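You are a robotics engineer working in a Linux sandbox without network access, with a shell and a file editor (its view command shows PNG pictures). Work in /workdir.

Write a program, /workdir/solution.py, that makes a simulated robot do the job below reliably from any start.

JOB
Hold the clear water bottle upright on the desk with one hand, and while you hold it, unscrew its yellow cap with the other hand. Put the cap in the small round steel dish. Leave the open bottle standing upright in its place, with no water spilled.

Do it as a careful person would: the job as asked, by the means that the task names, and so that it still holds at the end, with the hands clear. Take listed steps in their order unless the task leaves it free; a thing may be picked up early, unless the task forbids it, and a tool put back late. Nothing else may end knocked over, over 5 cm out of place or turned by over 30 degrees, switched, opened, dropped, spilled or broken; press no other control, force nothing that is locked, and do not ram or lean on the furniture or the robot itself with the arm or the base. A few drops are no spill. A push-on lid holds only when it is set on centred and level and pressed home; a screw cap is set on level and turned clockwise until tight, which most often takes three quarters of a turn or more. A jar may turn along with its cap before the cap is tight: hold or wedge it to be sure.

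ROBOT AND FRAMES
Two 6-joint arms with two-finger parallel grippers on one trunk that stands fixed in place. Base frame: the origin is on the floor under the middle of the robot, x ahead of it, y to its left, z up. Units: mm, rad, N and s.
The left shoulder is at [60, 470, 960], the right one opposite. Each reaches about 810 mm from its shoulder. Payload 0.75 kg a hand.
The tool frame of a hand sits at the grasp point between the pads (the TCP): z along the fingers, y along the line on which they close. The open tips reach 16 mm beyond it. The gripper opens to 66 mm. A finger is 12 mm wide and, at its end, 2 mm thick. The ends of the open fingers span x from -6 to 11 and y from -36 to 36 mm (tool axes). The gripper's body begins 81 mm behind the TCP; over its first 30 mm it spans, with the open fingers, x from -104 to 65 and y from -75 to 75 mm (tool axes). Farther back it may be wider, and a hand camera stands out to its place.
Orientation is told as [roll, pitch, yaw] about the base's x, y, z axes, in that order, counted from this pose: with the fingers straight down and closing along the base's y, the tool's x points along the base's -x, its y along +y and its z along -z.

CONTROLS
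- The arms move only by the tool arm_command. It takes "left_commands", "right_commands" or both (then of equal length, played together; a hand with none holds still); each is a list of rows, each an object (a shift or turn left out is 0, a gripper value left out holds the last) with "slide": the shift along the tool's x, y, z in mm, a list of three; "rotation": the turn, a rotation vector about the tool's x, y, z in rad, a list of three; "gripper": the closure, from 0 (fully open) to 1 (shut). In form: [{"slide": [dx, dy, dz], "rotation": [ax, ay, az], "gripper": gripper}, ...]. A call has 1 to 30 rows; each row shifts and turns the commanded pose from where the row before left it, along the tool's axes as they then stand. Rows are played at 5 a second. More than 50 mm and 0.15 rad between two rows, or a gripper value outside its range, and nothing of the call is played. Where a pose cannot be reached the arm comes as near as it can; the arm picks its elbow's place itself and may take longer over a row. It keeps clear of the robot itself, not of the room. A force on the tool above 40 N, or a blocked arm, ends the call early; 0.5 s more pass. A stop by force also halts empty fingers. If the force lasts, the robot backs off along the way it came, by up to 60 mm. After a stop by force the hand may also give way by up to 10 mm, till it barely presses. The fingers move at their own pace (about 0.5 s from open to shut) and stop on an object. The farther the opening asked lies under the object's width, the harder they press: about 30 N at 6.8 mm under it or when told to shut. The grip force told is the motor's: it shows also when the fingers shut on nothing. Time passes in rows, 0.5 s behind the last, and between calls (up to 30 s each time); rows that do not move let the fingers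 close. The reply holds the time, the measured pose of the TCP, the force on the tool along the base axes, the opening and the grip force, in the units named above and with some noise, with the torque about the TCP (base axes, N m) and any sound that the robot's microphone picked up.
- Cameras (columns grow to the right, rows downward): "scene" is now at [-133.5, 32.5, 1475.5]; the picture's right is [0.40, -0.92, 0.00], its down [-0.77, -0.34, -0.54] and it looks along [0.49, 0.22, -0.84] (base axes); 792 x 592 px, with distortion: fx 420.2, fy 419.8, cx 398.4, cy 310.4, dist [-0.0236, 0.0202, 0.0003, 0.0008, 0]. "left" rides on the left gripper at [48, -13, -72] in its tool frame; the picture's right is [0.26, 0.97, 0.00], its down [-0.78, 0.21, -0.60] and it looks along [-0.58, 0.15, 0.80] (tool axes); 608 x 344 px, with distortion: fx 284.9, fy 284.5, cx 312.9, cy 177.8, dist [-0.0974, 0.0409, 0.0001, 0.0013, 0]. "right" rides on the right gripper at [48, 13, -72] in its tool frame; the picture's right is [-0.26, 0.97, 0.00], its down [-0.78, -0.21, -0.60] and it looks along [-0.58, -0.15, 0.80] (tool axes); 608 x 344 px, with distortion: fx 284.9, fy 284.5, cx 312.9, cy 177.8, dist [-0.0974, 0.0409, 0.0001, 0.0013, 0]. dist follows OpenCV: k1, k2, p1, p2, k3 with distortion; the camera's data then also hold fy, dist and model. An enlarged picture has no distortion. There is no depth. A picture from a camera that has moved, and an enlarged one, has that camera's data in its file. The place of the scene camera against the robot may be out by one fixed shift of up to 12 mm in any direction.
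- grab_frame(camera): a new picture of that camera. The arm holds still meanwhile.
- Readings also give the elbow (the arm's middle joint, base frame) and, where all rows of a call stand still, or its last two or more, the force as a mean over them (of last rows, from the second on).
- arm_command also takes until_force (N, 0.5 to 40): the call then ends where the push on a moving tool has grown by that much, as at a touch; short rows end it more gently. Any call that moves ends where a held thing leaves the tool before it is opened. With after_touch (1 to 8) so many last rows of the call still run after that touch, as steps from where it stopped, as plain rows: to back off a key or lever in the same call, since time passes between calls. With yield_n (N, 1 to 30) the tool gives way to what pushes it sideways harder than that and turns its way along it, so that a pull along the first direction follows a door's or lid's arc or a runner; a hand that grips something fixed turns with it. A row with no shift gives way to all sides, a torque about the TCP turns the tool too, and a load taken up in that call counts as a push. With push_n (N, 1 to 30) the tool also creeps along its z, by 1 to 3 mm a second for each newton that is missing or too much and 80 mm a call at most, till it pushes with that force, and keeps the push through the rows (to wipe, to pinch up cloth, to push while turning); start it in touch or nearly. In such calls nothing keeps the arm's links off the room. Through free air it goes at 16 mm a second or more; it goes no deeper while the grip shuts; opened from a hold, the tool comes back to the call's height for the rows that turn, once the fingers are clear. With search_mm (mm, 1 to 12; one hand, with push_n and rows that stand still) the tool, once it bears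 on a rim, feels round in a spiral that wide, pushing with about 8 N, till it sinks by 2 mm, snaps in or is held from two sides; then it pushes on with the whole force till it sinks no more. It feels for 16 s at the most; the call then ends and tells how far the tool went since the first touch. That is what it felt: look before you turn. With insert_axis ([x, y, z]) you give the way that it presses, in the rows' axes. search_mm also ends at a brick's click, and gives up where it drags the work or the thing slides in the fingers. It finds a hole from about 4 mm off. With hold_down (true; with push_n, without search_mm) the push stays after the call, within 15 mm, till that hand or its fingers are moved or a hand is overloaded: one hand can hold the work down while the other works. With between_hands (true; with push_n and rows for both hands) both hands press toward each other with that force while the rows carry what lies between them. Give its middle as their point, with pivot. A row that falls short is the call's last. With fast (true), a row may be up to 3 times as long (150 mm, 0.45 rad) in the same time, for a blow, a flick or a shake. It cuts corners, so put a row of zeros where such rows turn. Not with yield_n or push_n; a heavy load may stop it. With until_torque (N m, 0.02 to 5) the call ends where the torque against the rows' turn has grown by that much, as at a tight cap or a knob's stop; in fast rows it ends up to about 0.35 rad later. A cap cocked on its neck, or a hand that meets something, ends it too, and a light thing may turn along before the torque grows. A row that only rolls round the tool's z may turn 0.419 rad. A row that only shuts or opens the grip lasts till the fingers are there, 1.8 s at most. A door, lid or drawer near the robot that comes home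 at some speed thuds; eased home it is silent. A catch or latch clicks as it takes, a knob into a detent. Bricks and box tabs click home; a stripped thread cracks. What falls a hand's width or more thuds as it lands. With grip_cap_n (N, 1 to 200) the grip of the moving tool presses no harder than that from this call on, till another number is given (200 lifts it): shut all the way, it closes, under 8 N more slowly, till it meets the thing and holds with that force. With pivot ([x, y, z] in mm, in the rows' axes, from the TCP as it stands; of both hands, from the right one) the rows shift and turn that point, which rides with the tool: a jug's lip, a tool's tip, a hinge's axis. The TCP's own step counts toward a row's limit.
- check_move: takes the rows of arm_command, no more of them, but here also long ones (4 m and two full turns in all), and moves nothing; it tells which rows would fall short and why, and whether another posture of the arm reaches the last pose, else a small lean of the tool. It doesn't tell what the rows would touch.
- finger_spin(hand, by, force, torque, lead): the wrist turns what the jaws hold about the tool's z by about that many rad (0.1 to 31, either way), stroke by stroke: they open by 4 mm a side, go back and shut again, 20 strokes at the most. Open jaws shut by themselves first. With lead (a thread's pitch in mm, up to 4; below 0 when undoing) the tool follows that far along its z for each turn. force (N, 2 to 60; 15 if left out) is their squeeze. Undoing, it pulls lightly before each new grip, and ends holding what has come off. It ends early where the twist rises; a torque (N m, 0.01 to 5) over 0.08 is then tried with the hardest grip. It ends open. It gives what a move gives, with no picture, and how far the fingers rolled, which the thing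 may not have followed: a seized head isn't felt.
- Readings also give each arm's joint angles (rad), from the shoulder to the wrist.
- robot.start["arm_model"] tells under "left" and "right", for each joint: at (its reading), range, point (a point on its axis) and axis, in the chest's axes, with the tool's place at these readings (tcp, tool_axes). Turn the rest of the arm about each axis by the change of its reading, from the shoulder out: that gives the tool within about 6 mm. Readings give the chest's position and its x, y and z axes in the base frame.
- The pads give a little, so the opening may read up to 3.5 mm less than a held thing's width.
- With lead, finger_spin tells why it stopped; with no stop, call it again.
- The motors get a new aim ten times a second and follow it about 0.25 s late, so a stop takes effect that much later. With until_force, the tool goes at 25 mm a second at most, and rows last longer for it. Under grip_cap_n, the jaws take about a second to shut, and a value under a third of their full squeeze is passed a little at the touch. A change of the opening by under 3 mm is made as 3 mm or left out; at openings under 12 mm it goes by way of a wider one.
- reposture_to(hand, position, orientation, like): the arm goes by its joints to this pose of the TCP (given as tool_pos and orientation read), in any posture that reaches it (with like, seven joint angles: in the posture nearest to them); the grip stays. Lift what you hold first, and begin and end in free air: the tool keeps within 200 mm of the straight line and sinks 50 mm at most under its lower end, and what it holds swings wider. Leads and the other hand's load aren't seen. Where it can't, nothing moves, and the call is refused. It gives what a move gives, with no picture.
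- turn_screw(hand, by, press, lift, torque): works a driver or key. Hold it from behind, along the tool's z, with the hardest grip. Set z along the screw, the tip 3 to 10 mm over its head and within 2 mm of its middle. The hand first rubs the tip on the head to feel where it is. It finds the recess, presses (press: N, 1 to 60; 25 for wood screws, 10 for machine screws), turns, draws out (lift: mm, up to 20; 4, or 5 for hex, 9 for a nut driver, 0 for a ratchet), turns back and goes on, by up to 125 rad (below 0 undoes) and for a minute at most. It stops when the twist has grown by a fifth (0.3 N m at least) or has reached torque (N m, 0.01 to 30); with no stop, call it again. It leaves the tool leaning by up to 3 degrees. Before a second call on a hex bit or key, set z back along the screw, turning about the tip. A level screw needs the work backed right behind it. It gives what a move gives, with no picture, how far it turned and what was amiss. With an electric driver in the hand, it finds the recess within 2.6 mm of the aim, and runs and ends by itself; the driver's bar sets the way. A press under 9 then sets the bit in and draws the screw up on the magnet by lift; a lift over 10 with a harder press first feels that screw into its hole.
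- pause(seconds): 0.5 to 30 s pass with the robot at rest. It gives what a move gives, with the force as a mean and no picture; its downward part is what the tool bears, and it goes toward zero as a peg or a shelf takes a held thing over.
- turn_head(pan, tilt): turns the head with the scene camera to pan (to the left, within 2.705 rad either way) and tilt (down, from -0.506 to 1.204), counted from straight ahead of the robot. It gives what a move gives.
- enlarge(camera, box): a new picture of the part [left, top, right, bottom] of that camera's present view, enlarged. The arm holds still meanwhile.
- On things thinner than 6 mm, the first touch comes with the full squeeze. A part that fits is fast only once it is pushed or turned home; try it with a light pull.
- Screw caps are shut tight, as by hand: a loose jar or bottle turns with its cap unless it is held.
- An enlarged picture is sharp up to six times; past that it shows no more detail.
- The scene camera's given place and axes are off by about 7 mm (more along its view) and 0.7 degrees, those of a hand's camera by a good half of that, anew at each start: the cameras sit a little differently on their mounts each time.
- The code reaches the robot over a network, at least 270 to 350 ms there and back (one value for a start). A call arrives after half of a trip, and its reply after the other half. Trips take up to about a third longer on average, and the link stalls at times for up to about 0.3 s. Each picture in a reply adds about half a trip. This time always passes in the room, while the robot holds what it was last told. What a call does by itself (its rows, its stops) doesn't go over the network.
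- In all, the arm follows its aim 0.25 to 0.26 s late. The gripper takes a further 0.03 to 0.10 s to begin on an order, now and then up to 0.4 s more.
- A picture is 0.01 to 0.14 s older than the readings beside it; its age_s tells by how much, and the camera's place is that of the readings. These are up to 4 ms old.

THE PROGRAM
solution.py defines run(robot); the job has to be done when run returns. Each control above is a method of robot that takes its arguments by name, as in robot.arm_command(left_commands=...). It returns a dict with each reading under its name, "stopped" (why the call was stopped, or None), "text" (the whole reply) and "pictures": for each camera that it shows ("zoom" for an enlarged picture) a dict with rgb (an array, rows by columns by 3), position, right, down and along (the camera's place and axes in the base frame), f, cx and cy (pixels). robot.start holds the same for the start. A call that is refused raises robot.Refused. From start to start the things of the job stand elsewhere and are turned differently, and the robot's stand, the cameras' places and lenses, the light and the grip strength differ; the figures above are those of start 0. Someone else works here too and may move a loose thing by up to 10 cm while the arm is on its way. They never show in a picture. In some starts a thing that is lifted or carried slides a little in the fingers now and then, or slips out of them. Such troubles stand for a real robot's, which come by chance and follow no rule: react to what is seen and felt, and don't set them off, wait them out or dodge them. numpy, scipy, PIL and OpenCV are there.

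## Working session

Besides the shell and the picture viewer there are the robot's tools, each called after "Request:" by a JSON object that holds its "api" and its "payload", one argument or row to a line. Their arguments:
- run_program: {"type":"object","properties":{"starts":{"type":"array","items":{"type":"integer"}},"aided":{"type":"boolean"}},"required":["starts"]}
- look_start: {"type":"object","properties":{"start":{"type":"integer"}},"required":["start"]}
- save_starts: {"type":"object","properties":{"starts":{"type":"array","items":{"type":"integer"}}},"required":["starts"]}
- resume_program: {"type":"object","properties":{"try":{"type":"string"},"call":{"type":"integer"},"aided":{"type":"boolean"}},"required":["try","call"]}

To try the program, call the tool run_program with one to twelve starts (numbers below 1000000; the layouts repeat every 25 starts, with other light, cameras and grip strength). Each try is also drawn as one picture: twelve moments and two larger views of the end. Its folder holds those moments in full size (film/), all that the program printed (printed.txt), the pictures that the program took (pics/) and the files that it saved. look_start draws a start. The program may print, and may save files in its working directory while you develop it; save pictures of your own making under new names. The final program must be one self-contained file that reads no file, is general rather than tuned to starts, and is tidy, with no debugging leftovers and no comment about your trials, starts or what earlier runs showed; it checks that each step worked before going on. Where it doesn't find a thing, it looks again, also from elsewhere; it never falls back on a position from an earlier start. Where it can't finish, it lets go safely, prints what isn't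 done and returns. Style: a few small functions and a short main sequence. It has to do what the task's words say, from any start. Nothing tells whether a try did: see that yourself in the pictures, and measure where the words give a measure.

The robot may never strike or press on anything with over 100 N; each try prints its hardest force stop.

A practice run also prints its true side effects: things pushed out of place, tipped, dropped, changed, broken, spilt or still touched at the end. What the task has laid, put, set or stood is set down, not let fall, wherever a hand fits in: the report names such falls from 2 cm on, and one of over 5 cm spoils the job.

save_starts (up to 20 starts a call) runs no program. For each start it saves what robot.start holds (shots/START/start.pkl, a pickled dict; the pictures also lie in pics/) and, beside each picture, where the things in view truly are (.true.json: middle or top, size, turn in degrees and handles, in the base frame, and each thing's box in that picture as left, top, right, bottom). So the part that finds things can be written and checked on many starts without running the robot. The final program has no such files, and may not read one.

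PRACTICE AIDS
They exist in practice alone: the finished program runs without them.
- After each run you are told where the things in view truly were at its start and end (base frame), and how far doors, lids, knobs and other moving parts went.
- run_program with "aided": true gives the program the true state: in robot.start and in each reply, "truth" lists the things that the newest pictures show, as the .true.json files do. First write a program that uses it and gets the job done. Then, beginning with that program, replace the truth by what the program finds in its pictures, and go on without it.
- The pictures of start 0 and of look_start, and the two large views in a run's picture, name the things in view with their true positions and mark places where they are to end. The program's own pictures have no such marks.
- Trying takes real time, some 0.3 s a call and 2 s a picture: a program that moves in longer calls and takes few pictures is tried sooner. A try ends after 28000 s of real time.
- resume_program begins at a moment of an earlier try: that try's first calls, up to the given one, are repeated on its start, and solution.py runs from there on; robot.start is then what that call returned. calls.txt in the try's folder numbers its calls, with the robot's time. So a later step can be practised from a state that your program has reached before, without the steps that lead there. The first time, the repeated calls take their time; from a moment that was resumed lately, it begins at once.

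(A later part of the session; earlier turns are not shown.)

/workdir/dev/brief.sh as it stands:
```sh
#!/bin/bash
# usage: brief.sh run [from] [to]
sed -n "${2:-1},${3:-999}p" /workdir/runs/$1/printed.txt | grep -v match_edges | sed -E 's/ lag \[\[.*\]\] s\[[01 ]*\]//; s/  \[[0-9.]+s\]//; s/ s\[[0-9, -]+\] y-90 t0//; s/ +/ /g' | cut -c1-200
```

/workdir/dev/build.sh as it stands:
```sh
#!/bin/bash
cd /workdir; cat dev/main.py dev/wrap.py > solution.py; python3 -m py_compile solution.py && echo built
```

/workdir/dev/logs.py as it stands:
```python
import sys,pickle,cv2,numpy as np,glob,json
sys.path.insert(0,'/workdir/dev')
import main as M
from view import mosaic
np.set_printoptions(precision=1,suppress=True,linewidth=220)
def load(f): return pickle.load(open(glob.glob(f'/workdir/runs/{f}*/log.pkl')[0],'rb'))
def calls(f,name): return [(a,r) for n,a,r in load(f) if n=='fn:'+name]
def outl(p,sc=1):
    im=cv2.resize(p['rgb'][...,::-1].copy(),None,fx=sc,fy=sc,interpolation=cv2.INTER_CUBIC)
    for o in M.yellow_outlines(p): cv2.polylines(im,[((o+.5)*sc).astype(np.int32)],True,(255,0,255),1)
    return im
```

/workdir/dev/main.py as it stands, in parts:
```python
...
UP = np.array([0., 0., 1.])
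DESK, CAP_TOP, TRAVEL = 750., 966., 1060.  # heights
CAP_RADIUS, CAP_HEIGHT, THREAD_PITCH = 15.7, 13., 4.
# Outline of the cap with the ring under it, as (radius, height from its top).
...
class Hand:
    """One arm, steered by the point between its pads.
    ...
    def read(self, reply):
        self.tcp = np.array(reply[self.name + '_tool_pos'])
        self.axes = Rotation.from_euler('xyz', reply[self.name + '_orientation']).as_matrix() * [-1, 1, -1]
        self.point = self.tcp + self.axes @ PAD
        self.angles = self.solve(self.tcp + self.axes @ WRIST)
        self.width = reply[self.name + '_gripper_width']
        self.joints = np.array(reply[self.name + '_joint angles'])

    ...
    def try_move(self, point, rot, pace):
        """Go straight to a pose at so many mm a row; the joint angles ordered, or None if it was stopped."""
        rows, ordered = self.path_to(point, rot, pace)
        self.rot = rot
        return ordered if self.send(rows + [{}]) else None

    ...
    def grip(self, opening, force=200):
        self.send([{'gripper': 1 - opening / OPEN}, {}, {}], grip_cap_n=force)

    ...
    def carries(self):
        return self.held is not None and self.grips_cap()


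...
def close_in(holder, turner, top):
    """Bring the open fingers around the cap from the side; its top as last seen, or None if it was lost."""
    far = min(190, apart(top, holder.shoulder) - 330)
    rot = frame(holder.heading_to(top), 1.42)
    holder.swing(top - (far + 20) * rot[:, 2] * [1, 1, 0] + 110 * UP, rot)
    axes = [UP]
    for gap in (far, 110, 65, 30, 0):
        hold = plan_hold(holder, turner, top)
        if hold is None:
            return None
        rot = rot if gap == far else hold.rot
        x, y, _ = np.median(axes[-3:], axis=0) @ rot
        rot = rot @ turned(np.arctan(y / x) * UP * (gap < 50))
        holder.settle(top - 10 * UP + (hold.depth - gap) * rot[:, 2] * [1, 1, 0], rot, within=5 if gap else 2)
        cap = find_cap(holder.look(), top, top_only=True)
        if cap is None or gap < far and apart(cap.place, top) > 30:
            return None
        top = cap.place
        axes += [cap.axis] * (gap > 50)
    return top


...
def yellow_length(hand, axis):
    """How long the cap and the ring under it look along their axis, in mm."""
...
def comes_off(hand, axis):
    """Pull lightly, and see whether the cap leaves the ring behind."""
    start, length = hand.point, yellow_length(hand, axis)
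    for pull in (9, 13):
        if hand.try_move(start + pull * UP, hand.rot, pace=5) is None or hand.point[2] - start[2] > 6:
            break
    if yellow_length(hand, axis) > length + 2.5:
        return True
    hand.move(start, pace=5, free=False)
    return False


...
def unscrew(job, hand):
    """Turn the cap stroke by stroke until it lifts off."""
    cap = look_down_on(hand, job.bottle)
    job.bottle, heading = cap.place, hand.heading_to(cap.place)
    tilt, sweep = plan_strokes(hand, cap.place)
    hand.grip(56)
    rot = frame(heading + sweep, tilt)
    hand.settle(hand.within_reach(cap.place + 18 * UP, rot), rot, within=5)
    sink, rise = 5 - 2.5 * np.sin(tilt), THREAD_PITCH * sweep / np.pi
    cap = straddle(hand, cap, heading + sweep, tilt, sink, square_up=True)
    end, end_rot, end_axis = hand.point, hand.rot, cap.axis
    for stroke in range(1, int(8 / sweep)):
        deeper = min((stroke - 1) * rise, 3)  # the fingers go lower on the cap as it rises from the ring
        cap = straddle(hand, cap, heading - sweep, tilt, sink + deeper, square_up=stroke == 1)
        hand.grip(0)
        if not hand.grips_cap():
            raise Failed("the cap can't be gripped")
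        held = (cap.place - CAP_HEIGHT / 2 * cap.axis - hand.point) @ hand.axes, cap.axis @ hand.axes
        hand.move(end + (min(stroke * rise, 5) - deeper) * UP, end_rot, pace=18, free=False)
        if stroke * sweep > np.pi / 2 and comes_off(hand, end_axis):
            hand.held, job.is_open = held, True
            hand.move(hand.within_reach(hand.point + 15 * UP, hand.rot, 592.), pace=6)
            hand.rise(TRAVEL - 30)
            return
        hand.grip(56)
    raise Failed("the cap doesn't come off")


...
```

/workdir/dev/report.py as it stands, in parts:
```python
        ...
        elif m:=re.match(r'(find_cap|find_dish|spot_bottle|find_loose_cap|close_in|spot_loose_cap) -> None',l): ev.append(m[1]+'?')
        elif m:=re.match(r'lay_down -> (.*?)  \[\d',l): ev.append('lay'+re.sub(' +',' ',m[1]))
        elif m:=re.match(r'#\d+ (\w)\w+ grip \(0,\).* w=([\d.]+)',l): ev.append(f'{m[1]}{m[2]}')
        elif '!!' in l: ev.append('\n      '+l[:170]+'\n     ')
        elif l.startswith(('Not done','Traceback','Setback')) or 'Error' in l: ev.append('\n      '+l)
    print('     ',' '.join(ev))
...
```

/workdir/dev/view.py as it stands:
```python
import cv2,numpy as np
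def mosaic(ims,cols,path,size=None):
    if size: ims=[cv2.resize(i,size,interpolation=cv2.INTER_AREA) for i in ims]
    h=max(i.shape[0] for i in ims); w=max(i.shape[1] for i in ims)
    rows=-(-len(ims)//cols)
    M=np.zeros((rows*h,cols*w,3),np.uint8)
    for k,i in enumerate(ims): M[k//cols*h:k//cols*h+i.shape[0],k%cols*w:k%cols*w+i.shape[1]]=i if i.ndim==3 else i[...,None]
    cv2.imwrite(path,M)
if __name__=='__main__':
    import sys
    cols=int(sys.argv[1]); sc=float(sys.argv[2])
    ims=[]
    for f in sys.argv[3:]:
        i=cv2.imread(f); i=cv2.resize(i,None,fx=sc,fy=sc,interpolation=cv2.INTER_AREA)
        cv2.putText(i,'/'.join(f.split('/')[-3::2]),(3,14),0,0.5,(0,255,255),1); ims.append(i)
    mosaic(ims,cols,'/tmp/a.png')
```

Request:
{"api": "run_program", "payload": {
  "starts": [1,10,15,16,19,20,21,24],
  "aided": true
}}

```text
start 1: the program ran to its end; ended at 175 s after 103 calls; force stops 0; side effects: none; picture: runs/017_start1/film.png
truly, at the start (base frame, mm): water bottle middle [448.0, 3.0, 856.0], turned -51.0 degrees; lid middle [448.0, 3.0, 960.0], turned -51.0 degrees; steel screw dish middle [480.0, -180.0, 760.0], turned -90.0 degrees
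truly, at the end (base frame, mm): water bottle middle [448.0, 6.0, 856.0], turned -49.0 degrees
truly, parts that move: new sealing strip length turns from 0 (shut) to 50 (open) degrees: -0 at the start, -0 to -0 on the way, -0 at the end; new sealing strip length turns from 0 (shut) to 50 (open) degrees: -0 at the start, -0 to -0 on the way, -0 at the end; new sealing strip length turns from 0 (shut) to 50 (open) degrees: 0 at the start, 0 to 0 on the way, 0 at the end; new sealing strip length turns from 0 (shut) to 50 (open) degrees: 0 at the start, 0 to 0 on the way, 0 at the end; new sealing strip length turns from 0 (shut) to 50 (open) degrees: -0 at the start, -0 to -0 on the way, -0 at the end; new sealing strip length turns from 0 (shut) to 50 (open) degrees: -0 at the start, -0 to -0 on the way, -0 at the end
===============================================================================================================================================================================================================================================================================================================================================================================================================================================================================================================================================================================================================================================================================================================================================================================================================================================================================================================================================================================================================================================================================================================================================================================================================================================================================================================================================================================================================================================================================================================================================================================================================================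====================================================================================================================================================================================================================================================================================================================================================================================================================================================================================================================================================================================================================================================================================================================================================================================================================================================================================================================================================================

start 10: the program ran to its end; ended at 187 s after 111 calls; force stops 0; side effects: none; picture: runs/017_start10/film.png
truly, at the start (base frame, mm): water bottle middle [467.0, 70.0, 856.0], turned 1.0 degrees; lid middle [467.0, 70.0, 960.0], turned 1.0 degrees; steel screw dish middle [480.0, -130.0, 760.0], turned -90.0 degrees; new sealing strip length middle [600.0, -58.0, 753.0], turned to 0.0 degrees (shut 0.0, open 50.0); new sealing strip middle [600.0, -100.0, 754.0], turned -90.0 degrees
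truly, at the end (base frame, mm): water bottle middle [465.0, 72.0, 856.0], turned 2.0 degrees
truly, parts that move: new sealing strip length turns from 0 (shut) to 50 (open) degrees: 0 at the start, 0 to 0 on the way, 0 at the end; new sealing strip length turns from 0 (shut) to 50 (open) degrees: -0 at the start, -0 to -0 on the way, -0 at the end; new sealing strip length turns from 0 (shut) to 50 (open) degrees: -0 at the start, -0 to -0 on the way, -0 at the end; new sealing strip length turns from 0 (shut) to 50 (open) degrees: 0 at the start, 0 to 0 on the way, 0 at the end; new sealing strip length turns from 0 (shut) to 50 (open) degrees: 0 at the start, 0 to 0 on the way, 0 at the end; new sealing strip length turns from 0 (shut) to 50 (open) degrees: -0 at the start, -0 to -0 on the way, -0 at the end; new sealing strip length turns from 0 (shut) to 50 (open) degrees: -0 at the start, -0 to -0 on the way, -0 at the end
============================================================================================================================================================================================================================================================================================================================================================================================================================================================================================================================================================================================================================================================================================================================================================================================================================================================================================================================================================================================================================================================================================================================================================================================================================================================================================================================================================================================================================================================================================================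=======================================================================================================================================================================================================================================================================================================================================================================================================================================================================================================================================================================================================================================================================================================================================================================================================================================================================================================================================================================================================================================================================================

start 15: the program ran to its end; ended at 151 s after 87 calls; force stops 0; side effects: none; picture: runs/017_start15/film.png
truly, at the start (base frame, mm): water bottle middle [438.0, -77.0, 856.0], turned 79.0 degrees; lid middle [438.0, -77.0, 960.0], turned 79.0 degrees; steel screw dish middle [480.0, -180.0, 760.0], turned -90.0 degrees; new sealing strip length middle [600.0, -24.0, 753.0], turned to -0.0 degrees (shut 0.0, open 50.0)
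truly, at the end (base frame, mm): water bottle middle [437.0, -80.0, 856.0], turned 79.0 degrees
truly, parts that move: new sealing strip length turns from 0 (shut) to 50 (open) degrees: -0 at the start, -0 to -0 on the way, -0 at the end; new sealing strip length turns from 0 (shut) to 50 (open) degrees: -0 at the start, -0 to -0 on the way, -0 at the end; new sealing strip length turns from 0 (shut) to 50 (open) degrees: -0 at the start, -0 to -0 on the way, -0 at the end; new sealing strip length turns from 0 (shut) to 50 (open) degrees: 0 at the start, 0 to 0 on the way, 0 at the end; new sealing strip length turns from 0 (shut) to 50 (open) degrees: 0 at the start, 0 to 0 on the way, 0 at the end; new sealing strip length turns from 0 (shut) to 50 (open) degrees: -0 at the start, -0 to -0 on the way, -0 at the end; new sealing strip length turns from 0 (shut) to 50 (open) degrees: -0 at the start, -0 to -0 on the way, -0 at the end; grey mouse left button slides from 0 (shut) to 1 (open) mm: -0 at the start, -0 to -0 on the way, -0 at the end
=====================================================================================================================================================================================================================================================================================================================================================================================================================================================================================================================================================================================================================================================================================================================================================================================================================================================================================================================================================================================================================================================================================================================================================================================================================================================================================================================================================================================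==============================================================================================================================================================================================================================================================================================================================================================================================================================================================================================================================================================================================================================================================================================================================================================================================================================================================================================================================================================================================================================================================================================================================================================================================================

start 16: the program ran to its end; ended at 157 s after 88 calls; force stops 0; side effects: none; picture: runs/017_start16/film.png
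truly, at the start (base frame, mm): water bottle middle [397.0, -2.0, 856.0], turned 14.0 degrees; lid middle [397.0, -2.0, 960.0], turned 14.0 degrees; steel screw dish middle [480.0, -180.0, 760.0], turned -90.0 degrees; new sealing strip middle [600.0, -150.0, 754.0], turned -90.0 degrees; new sealing strip length middle [600.0, -192.0, 753.0], turned to 0.0 degrees (shut 0.0, open 50.0); new sealing strip length middle [600.0, -108.0, 753.0], turned to 0.0 degrees (shut 0.0, open 50.0); new sealing strip length middle [600.0, -234.0, 753.0], turned to -0.0 degrees (shut 0.0, open 50.0); new sealing strip length middle [600.0, -66.0, 753.0], turned to -0.0 degrees (shut 0.0, open 50.0); new sealing strip length middle [600.0, -276.0, 753.0], turned to -0.0 degrees (shut 0.0, open 50.0)
truly, at the end (base frame, mm): water bottle middle [398.0, -3.0, 856.0], turned 14.0 degrees
truly, parts that move: new sealing strip length turns from 0 (shut) to 50 (open) degrees: 0 at the start, 0 to 0 on the way, 0 at the end; new sealing strip length turns from 0 (shut) to 50 (open) degrees: 0 at the start, 0 to 0 on the way, 0 at the end; new sealing strip length turns from 0 (shut) to 50 (open) degrees: -0 at the start, -0 to -0 on the way, -0 at the end; new sealing strip length turns from 0 (shut) to 50 (open) degrees: -0 at the start, -0 to -0 on the way, -0 at the end; new sealing strip length turns from 0 (shut) to 50 (open) degrees: -0 at the start, -0 to -0 on the way, -0 at the end; new sealing strip length turns from 0 (shut) to 50 (open) degrees: -0 at the start, -0 to -0 on the way, -0 at the end; grey mouse front side button slides from 0 (shut) to 1 (open) mm: -0 at the start, -0 to -0 on the way, -0 at the end
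================================================================================================================================================================================================================================================================================================================================================================================================================================================================================================================================================================================================================================================================================================================================================================================================================================================================================================================================================================================================================================================================================================================================================================================================================================================================================================================================================================================================================================================================================================================================================================================================================================================================================================================================================================================================================================================================================================================================================================================================================================================================================================================================================================================================================================================================================================================================================================================================================================================================================================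===================================================================================================

start 19: the program ran to its end; ended at 18 s after 10 calls; force stops 0; side effects: none; picture: runs/017_start19/film.png
truly, at the start (base frame, mm): water bottle middle [415.0, 111.0, 856.0], turned -128.0 degrees; lid middle [415.0, 111.0, 960.0], turned -128.0 degrees; steel screw dish middle [480.0, -180.0, 760.0], turned -90.0 degrees; new sealing strip length middle [600.0, -24.0, 753.0], turned to -0.0 degrees (shut 0.0, open 50.0); new sealing strip length middle [600.0, -66.0, 753.0], turned to -0.0 degrees (shut 0.0, open 50.0); new sealing strip length middle [600.0, -108.0, 753.0], turned to 0.0 degrees (shut 0.0, open 50.0)
truly, at the end (base frame, mm): water bottle middle [415.0, 111.0, 856.0], turned -128.0 degrees; lid middle [415.0, 111.0, 960.0], turned -128.0 degrees; new sealing strip length middle [600.0, -24.0, 753.0], turned to -0.0 degrees (shut 0.0, open 50.0)
truly, parts that move: new sealing strip length turns from 0 (shut) to 50 (open) degrees: -0 at the start, -0 to -0 on the way, -0 at the end; new sealing strip length turns from 0 (shut) to 50 (open) degrees: -0 at the start, -0 to -0 on the way, -0 at the end; new sealing strip length turns from 0 (shut) to 50 (open) degrees: 0 at the start, 0 to 0 on the way, 0 at the end; new sealing strip length turns from 0 (shut) to 50 (open) degrees: -0 at the start, -0 to -0 on the way, -0 at the end
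================================================================================================================================================================================================================================================================================================================================================================================================================================================================================================================================================================================================================================================================================================================================================================================================================================================================================================================================================================================================================================================================================================================================================================================================================================================================================================================================================================================================================================================================================================================================================================================================================================================================================================================================================================================================================================================================================================================================================================================================================================================================================================================================================================================================================================================================================================================================================================================================================================================================================================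===================================================================================================

start 20: the program ran to its end; ended at 225 s after 121 calls; force stops 0; side effects: none; picture: runs/017_start20/film.png
truly, at the start (base frame, mm): water bottle middle [492.0, 143.0, 856.0], turned -18.0 degrees; lid middle [492.0, 143.0, 960.0], turned -18.0 degrees; steel screw dish middle [530.0, -130.0, 760.0], turned -90.0 degrees
truly, at the end (base frame, mm): water bottle middle [493.0, 141.0, 856.0], turned -17.0 degrees
truly, parts that move: new sealing strip length turns from 0 (shut) to 50 (open) degrees: 0 at the start, 0 to 0 on the way, 0 at the end; new sealing strip length turns from 0 (shut) to 50 (open) degrees: -0 at the start, -0 to -0 on the way, -0 at the end; new sealing strip length turns from 0 (shut) to 50 (open) degrees: -0 at the start, -0 to -0 on the way, -0 at the end; new sealing strip length turns from 0 (shut) to 50 (open) degrees: 0 at the start, 0 to 0 on the way, 0 at the end; new sealing strip length turns from 0 (shut) to 50 (open) degrees: -0 at the start, -0 to -0 on the way, -0 at the end; new sealing strip length turns from 0 (shut) to 50 (open) degrees: -0 at the start, -0 to -0 on the way, -0 at the end; right release button slides from 0 (shut) to 3 (open) mm: -0 at the start, -0 to -0 on the way, -0 at the end; grey mouse left button slides from 0 (shut) to 1 (open) mm: -0 at the start, -0 to -0 on the way, -0 at the end
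================================================================================================================================================================================================================================================================================================================================================================================================================================================================================================================================================================================================================================================================================================================================================================================================================================================================================================================================================================================================================================================================================================================================================================================================================================================================================================================================================================================================================================================================================================================================================================================================================================================================================================================================================================================================================================================================================================================================================================================================================================================================================================================================================================================================================================================================================================================================================================================================================================================================================================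===================================================================================================

start 21: the program ran to its end; ended at 188 s after 112 calls; force stops 0; side effects: none; picture: runs/017_start21/film.png
truly, at the start (base frame, mm): water bottle middle [519.0, 34.0, 856.0], turned 2.0 degrees; lid middle [519.0, 34.0, 960.0], turned 2.0 degrees; steel screw dish middle [480.0, -180.0, 760.0], turned -90.0 degrees; new sealing strip length middle [600.0, -66.0, 753.0], turned to -0.0 degrees (shut 0.0, open 50.0); new sealing strip length middle [600.0, -108.0, 753.0], turned to 0.0 degrees (shut 0.0, open 50.0); new sealing strip length middle [600.0, -24.0, 753.0], turned to -0.0 degrees (shut 0.0, open 50.0)
truly, at the end (base frame, mm): water bottle middle [518.0, 32.0, 856.0], turned 3.0 degrees
truly, parts that move: new sealing strip length turns from 0 (shut) to 50 (open) degrees: -0 at the start, -0 to -0 on the way, -0 at the end; new sealing strip length turns from 0 (shut) to 50 (open) degrees: 0 at the start, 0 to 0 on the way, 0 at the end; new sealing strip length turns from 0 (shut) to 50 (open) degrees: -0 at the start, -0 to -0 on the way, -0 at the end; new sealing strip length turns from 0 (shut) to 50 (open) degrees: 0 at the start, 0 to 0 on the way, 0 at the end; new sealing strip length turns from 0 (shut) to 50 (open) degrees: -0 at the start, -0 to -0 on the way, -0 at the end; rubber sealing strip length turns from 0 (shut) to 50 (open) degrees: -0 at the start, -0 to -0 on the way, -0 at the end; new sealing strip length turns from 0 (shut) to 50 (open) degrees: -0 at the start, -0 to -0 on the way, -0 at the end; grey mouse left button slides from 0 (shut) to 1 (open) mm: -0 at the start, -0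 to -0 on the way, -0 at the end
===============================================================================================================================================================================================================================================================================================================================================================================================================================================================================================================================================================================================================================================================================================================================================================================================================================================================================================================================================================================================================================================================================================================================================================================================================================================================================================================================================================================================================================================================================================================================================================================================================================================================================================================================================================================================================================================================================================================================================================================================================================================================================================================================================================================================================================================================================================================================================================================================================================================================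====================================================================================================================================

start 24: the program ran to its end; ended at 170 s after 101 calls; force stops 0; side effects: none; picture: runs/017_start24/film.png
truly, at the start (base frame, mm): water bottle middle [456.0, 63.0, 856.0], turned 43.0 degrees; lid middle [456.0, 63.0, 960.0], turned 43.0 degrees; steel screw dish middle [480.0, -130.0, 760.0], turned -90.0 degrees; new sealing strip length middle [600.0, 26.0, 753.0], turned to -0.0 degrees (shut 0.0, open 50.0); new sealing strip length middle [600.0, -58.0, 753.0], turned to 0.0 degrees (shut 0.0, open 50.0); new sealing strip middle [600.0, -100.0, 754.0], turned -90.0 degrees; new sealing strip length middle [600.0, -16.0, 753.0], turned to -0.0 degrees (shut 0.0, open 50.0)
truly, at the end (base frame, mm): water bottle middle [457.0, 64.0, 856.0], turned 44.0 degrees
truly, parts that move: new sealing strip length turns from 0 (shut) to 50 (open) degrees: -0 at the start, -0 to -0 on the way, -0 at the end; new sealing strip length turns from 0 (shut) to 50 (open) degrees: 0 at the start, 0 to 0 on the way, 0 at the end; new sealing strip length turns from 0 (shut) to 50 (open) degrees: -0 at the start, -0 to -0 on the way, -0 at the end; new sealing strip length turns from 0 (shut) to 50 (open) degrees: 0 at the start, 0 to 0 on the way, 0 at the end; new sealing strip length turns from 0 (shut) to 50 (open) degrees: -0 at the start, -0 to -0 on the way, -0 at the end; new sealing strip length turns from 0 (shut) to 50 (open) degrees: -0 at the start, -0 to -0 on the way, -0 at the end
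================================================================================================================================================================================================================================================================================================================================================================================================================================================================================================================================================================================================================================================================================================================================================================================================================================================================================================================================================================================================================================================================================================================================================================================================================================================================================================================================================================================================================================================================================================================================================================================================================================================================================================================================================================================================================================================================================================================================================================================================================================================================================================================================================================================================================================================================================================================================================================================================================================================================================================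===================================================================================================
```

```bash
cd /workdir && dev/py dev/report.py 017
```

```text
017_start1 bottle[448.   3.] maxmove 10 maxz 866 tilt 3 yaw 2 dishmove 0 cap-dish [2. 1. 0.] t0
      l51.8 r30.3 r30.3 r30.3 com:F r30.3 com:T is_:T put:T
017_start10 bottle[467.  70.] maxmove 6 maxz 862 tilt 2 yaw 1 dishmove 0 cap-dish [-10.  -6.   0.] t0
      l52.3 r30.6 find_cap? r30.3 find_cap? r30.6 com:F find_cap? r30.4 com:T is_:T put:T
017_start15 bottle[438. -77.] maxmove 7 maxz 861 tilt 1 yaw 0 dishmove 0 cap-dish [-6.  5.  0.] t0
      l52.2 r30.4 r30.7 r30.1 com:F r30.1 com:T is_:T put:T
017_start16 bottle[397.  -2.] maxmove 2 maxz 857 tilt 0 yaw 0 dishmove 0 cap-dish [-1.  2.  0.] t0
      l52.1 r30.6 r30.8 r30.8 com:F r30.4 com:T is_:T put:T
017_start19 bottle[415. 111.] maxmove 0 maxz 856 tilt 0 yaw 0 dishmove 0 cap-dish [-65. 291. 200.] t0
      
      Traceback (most recent call last): 
      TypeError: can't multiply sequence by non-int of type 'numpy.bool'
017_start20 bottle[492. 143.] maxmove 5 maxz 861 tilt 1 yaw 2 dishmove 0 cap-dish [7. 2. 0.] t0
      r52.5 l30.5 l30.7 l30.1 com:F l30.5 com:T lay[436.1 -30. 755.6] r30.4 is_:T put:T
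017_start21 bottle[519.  34.] maxmove 3 maxz 857 tilt 1 yaw 1 dishmove 0 cap-dish [-7. -7.  0.] t0
      l51.6 r30.6 r30.6 r30.6 com:F r30.6 com:T is_:T put:T
017_start24 bottle[456.  63.] maxmove 2 maxz 857 tilt 1 yaw 1 dishmove 0 cap-dish [-8. -8.  0.] t0
      l53.6 r30.4 r30.8 r30.8 com:F r30.0 com:T is_:T put:T
```

View /tmp/a.png

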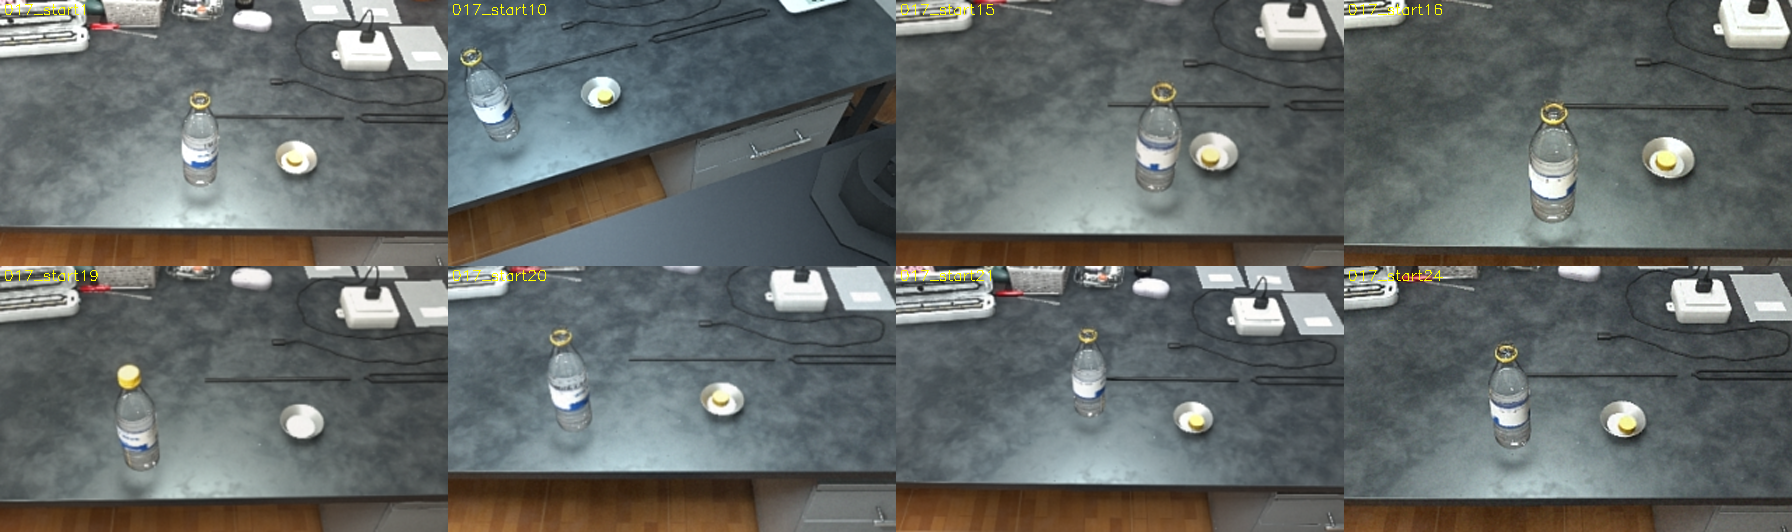

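```bash
cd /workdir && dev/brief.sh 017_start1 | sed -n '/^#2[3-9] /,/comes_off -> True/p' | grep -v "find_cap" | cut -c1-140 | awk '/CONTACT|PIC|grip|yellow|comes/' | tail -42; dev/brief.sh 017_start15 | awk '/CONTACT|PIC|grip|yellow|comes/' | cut -c1-140 | sed -n 14,36p
```

```text
#25 left grip (0,) {'force': 20} -> w=51.8 F=19.1 at [445.6 -29.3 848.1]
#28 PIC right w[449, 3, 857] y-50 t0 l[449, 2, 960] y-50 t0
#29 right grip (56,) {} -> w=55.9 F=0.1 at [ 431. -34. 1021.7]
#32 PIC right w[449, 2, 857] y-50 t0 l[449, 2, 960] y-50 t0
#37 PIC right w[449, 2, 857] y-50 t0 l[449, 1, 960] y-50 t0
#39 PIC right w[449, 2, 857] y-50 t0 l[449, 1, 960] y-50 t0
#41 PIC right w[449, 2, 857] y-50 t0 l[449, 1, 960] y-50 t0
#48 PIC right w[449, 2, 857] y-50 t1 l[449, 1, 960] y-50 t1
#51 PIC right w[449, 2, 857] y-50 t1 l[449, 1, 960] y-50 t1
#54 PIC right w[449, 2, 857] y-50 t1 l[449, 1, 960] y-50 t1
#55 right grip (0,) {} -> w=30.3 F=32.9 at [444.6 15.3 971.2]
#56 t=84 r move [447.7 9.3 968.2] rot(z=94,t=33) err [0.2 2.5 0.6] F[-20.5, -15.6, -0.5] Tz -0.26 w30.3 CONTACT
#57 right grip (56,) {} -> w=55.5 F=0.0 at [449.7 10. 970.5]
#60 PIC right w[449, 1, 857] y-49 t1 l[450, 0, 961] y39 t1
#61 right grip (0,) {} -> w=30.3 F=33.1 at [442.6 14.1 967.1]
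#62 t=98 r move [447.7 9.3 968.2] rot(z=94,t=33) err [ 2. 0.4 -3. ] F[-20.2, -16.0, -7.9] Tz -0.26 w30.3 CONTACT
#63 right grip (56,) {} -> w=56.2 F=0.1 at [449.6 9.8 966.2]
#65 PIC right w[449, 1, 857] y-49 t1 l[450, -1, 962] y128 t1
#66 right grip (0,) {} -> w=30.3 F=32.8 at [444.3 14.1 970.2]
#67 t=110 r move [447.7 9.3 968.2] rot(z=94,t=33) err [1.3 1.7 0.3] F[-1.0, 1.3, 5.4] Tz 0.01 w30.3 CONTACT
#68 PIC right w[450, 2, 857] y-49 t1 l[452, 0, 963] y-142 t2
 yellow_length -> 41.58
#71 PIC right w[451, 2, 866] y-49 t3 l[454, -2, 972] y-142 t3
 yellow_length -> 42.42
#72 t=116 r move [449. 11. 968.6] rot(z=94,t=33) err [ 0.6 -2.1 1.6] F[-1.7, -0.9, -8.8] Tz -0.26 w30.3 CONTACT
 comes_off -> False
#73 right grip (56,) {} -> w=55.5 F=0.2 at [448.4 10.1 970.9]
#75 PIC right w[448, 3, 857] y-49 t2 l[449, -1, 964] y-142 t2
#76 right grip (0,) {} -> w=30.3 F=32.8 at [443.9 13.4 970. ]
#77 t=128 r move [447.7 9.3 968.2] rot(z=94,t=33) err [-1.1 1.1 0.2] F[-21.3, -14.9, -0.8] Tz -0.26 w30.0 CONTACT
#78 PIC right w[448, 3, 857] y-49 t2 l[449, -1, 966] y-54 t3
 yellow_length -> 43.89
#80 PIC right w[448, 3, 857] y-49 t2 l[450, -2, 974] y-55 t3
 yellow_length -> 50.73
 comes_off -> True
#36 PIC right w[438, -78, 857] y79 t0 l[438, -79, 960] y79 t0
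#37 right grip (0,) {} -> w=30.4 F=32.4 at [442. -76.2 962.6]
#38 t=60 r move [436.6 -77.6 959.3] rot(z=89,t=14) err [0.6 0.3 1.8] F[-16.7, -14.5, -0.2] Tz -0.14 w30.4 CONTACT
#39 right grip (56,) {} -> w=56.3 F=0.0 at [437.7 -77.7 960.7]
#41 PIC right w[438, -78, 857] y79 t0 l[439, -79, 961] y166 t0
#42 right grip (0,) {} -> w=30.7 F=33.3 at [442.1 -76.5 961. ]
#43 t=72 r move [436.6 -77.6 959.3] rot(z=89,t=14) err [-0.5 0.1 0.4] F[-17.6, -15.0, 0.1] Tz -0.13 w30.7 CONTACT
#44 right grip (56,) {} -> w=55.7 F=0.2 at [437.3 -77.3 959.5]
#46 PIC right w[438, -79, 857] y79 t0 l[438, -79, 962] y-108 t0
#47 right grip (0,) {} -> w=30.1 F=32.9 at [441.9 -77. 960.4]
#48 t=84 r move [436.6 -77.6 959.3] rot(z=89,t=14) err [-0.1 -0. -0.2] F[-18.4, -16.0, 0.6] Tz -0.17 w30.1 CONTACT
#49 PIC right w[437, -80, 857] y79 t1 l[436, -81, 963] y-21 t1
 yellow_length -> 54.32
#52 PIC right w[436, -82, 861] y79 t1 l[435, -82, 967] y-21 t0
 yellow_length -> 55.34
#53 t=89 r move [436.5 -77.7 959.1] rot(z=89,t=14) err [-0.6 -1.2 -0.2] F[21.8, 20.2, 3.7] Tz 0.07 w30.1 CONTACT
 comes_off -> False
#54 right grip (56,) {} -> w=56.0 F=0.0 at [435.7 -79. 959.1]
#56 PIC right w[437, -80, 857] y79 t0 l[437, -80, 963] y-21 t0
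#58 PIC right w[437, -80, 857] y79 t0 l[437, -80, 963] y-21 t0
#59 right grip (0,) {} -> w=30.1 F=33.0 at [438.4 -79.3 960. ]
#60 t=103 r move [436.6 -77.6 959.3] rot(z=89,t=14) err [ 1.1 -0.7 0.1] F[-17.3, -14.2, -5.4] Tz -0.09 w30.1 CONTACT
#61 PIC right w[437, -80, 857] y79 t0 l[437, -80, 965] y64 t3
```

```bash
cd /workdir && cat > dev/pulls.py <<'E'
from logs import *
import os
for d in sorted(sum((glob.glob(f'/workdir/runs/{a}*') for a in sys.argv[1:]),[])):
    L=pickle.load(open(d+'/log.pkl','rb')); out=[]; yaw=[]; inside=False; zs=[]; lens=[]; bz=0
    for f,k,r in L:
        if f in('start','grab_frame') and 'truth' in r:
            T={t['name']:t for t in r['truth']}
            if 'lid' in T and 'water bottle' in T:
                y=T['lid']['yaw']-T['water bottle']['yaw']; yaw.append(y if not yaw else yaw[-1]+(y-yaw[-1]+20)%360-20); bz=T['water bottle']['centre'][2]; gap=T['lid']['centre'][2]-bz-103.5
        if f=='arm_command':
            h='left' if 'left_commands' in k else 'right'; last=r
            if inside: zs.append(r[h+'_tool_pos'][2]-z0)
        if f=='fn:yellow_length':
            lens.append(r)
            if not inside: inside=True; z0=last[h+'_tool_pos'][2]; zs=[]; turn=yaw[-1] if yaw else 0
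            else:
                inside=False; out.append(f"[{turn:.0f}deg rise {'/'.join('%.0f'%z for z in zs)} dlen {lens[-1]-lens[-2]:.1f} bottle+{bz-857:.0f} gap{gap:.0f}]")
    print(os.path.basename(d),' '.join(out))
E
dev/py dev/pulls.py 013 014 016 017
```

```text
013_start2 [166deg rise 3/3/6 dlen -1.3 bottle+6 gap2] [332deg rise 5/12 dlen 7.7 bottle+0 gap14]
013_start5 [203deg rise 0/0/0 dlen 1.2 bottle+0 gap2] [271deg rise 10 dlen 10.8 bottle+0 gap14]
014_start10 [203deg rise 0/1 dlen 0.5 bottle+1 gap2] [272deg rise 8 dlen 9.5 bottle+0 gap10]
014_start13 [332deg rise 9 dlen 3.2 bottle+0 gap12]
014_start22 [260deg rise 4/4 dlen 0.4 bottle+3 gap4] [345deg rise 9 dlen 9.8 bottle+0 gap12]
014_start3 [258deg rise 0/0 dlen 2.2 bottle+0 gap2] [343deg rise 7 dlen 5.5 bottle+0 gap10]
014_start4 [331deg rise 10 dlen 6.4 bottle+0 gap14]
014_start9 [331deg rise 9 dlen 5.4 bottle+0 gap12]
016_start1 
016_start10 
016_start11 [257deg rise 0/0 dlen 0.3 bottle+0 gap2] [343deg rise 9 dlen 6.6 bottle+0 gap14]
016_start12 [257deg rise 0/0 dlen 1.0 bottle+0 gap2] [344deg rise 9 dlen 9.9 bottle+0 gap14]
016_start14 [256deg rise 0/0 dlen 0.6 bottle+0 gap2] [342deg rise 10 dlen 6.9 bottle+0 gap14]
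016_start22 [258deg rise 0/0 dlen 0.8 bottle+0 gap4] [345deg rise 9 dlen 8.0 bottle+0 gap12]
016_start3 [257deg rise 0/1 dlen 2.0 bottle+0 gap4] [342deg rise 8 dlen 5.2 bottle+0 gap14]
016_start7 [253deg rise 0/0 dlen 1.2 bottle+0 gap2] [338deg rise 9 dlen 6.4 bottle+0 gap12]
017_start1 [267deg rise 0/10 dlen 0.8 bottle+9 gap2] [355deg rise 8 dlen 6.8 bottle+0 gap14]
017_start10 [208deg rise 5/5 dlen 0.5 bottle+5 gap2] [276deg rise 11 dlen 13.9 bottle+0 gap16]
017_start15 [260deg rise 3/4 dlen 1.0 bottle+4 gap2] [345deg rise 10 dlen 7.5 bottle+0 gap14]
017_start16 [254deg rise 0/0 dlen 0.9 bottle+0 gap2] [340deg rise 8 dlen 6.7 bottle+-1 gap16]
017_start19 
017_start20 [259deg rise 5/4 dlen 0.5 bottle+4 gap2] [345deg rise 10 dlen 5.4 bottle+0 gap14]
017_start21 [228deg rise 1/1 dlen 0.8 bottle+0 gap2] [306deg rise 9 dlen 11.1 bottle+0 gap14]
017_start24 [210deg rise 2/1 dlen 0.5 bottle+0 gap2] [279deg rise 10 dlen 11.7 bottle+0 gap14]
```

```bash
cd /workdir && python3 - <<'E'
s=open('dev/main.py').read()
def rep(a,b):
    global s
    assert s.count(a)==1,a
    s=s.replace(a,b)
rep('''        axes += [cap.axis] * (gap > 50)
''','''        if gap > 50:
            axes.append(cap.axis)
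''')
rep('''    for pull in (9, 13):
        if hand.try_move(start + pull * UP, hand.rot, pace=5) is None or hand.point[2] - start[2] > 6:
            break
    if yellow_length(hand, axis) > length + 2.5:
''','''    hand.try_move(start + 10 * UP, hand.rot, pace=5)
    if hand.point[2] > start[2] + 4 and abs(yellow_length(hand, axis) - length) > 2.5:
''')
rep("if stroke * sweep > np.pi / 2 and comes_off","if stroke * sweep / np.pi > THREAD_TURNS and comes_off")
rep("CAP_RADIUS, CAP_HEIGHT, THREAD_PITCH = 15.7, 13., 4.","CAP_RADIUS, CAP_HEIGHT, THREAD_PITCH, THREAD_TURNS = 15.7, 13., 4., .75")
open('dev/main.py','w').write(s)
E
cat > dev/drop.py <<'E'

_mv = Hand.move; _cnt = [0]
def _move(s, *a, **k):
    r = _mv(s, *a, **k)
    if s.carries():
        _cnt[0] += 1
        if _cnt[0] == 1 + int(abs(s.robot.start['right_tool_pos'][2]) * 10) % 6:
            print('FORCED DROP at', s.point, 'move', _cnt[0]); s.grip(42); s.grip(0)
    return r
Hand.move = _move
E
cat dev/main.py dev/wrap.py dev/drop.py > solution.py; sed -i "s/l.startswith(('Not done',/l.startswith(('FORCED','Not done',/" dev/report.py; sed -i "s/elif m:=re.match(r'lay_down/elif m:=re.match(r'spot_loose_cap -> (\\\\(.*?\\\\))  ',l): ev.append('loose'+re.sub(' +',' ',m[1]))\n        &/" dev/report.py; python3 -m py_compile dev/report.py solution.py
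```

```text
(no output)
```

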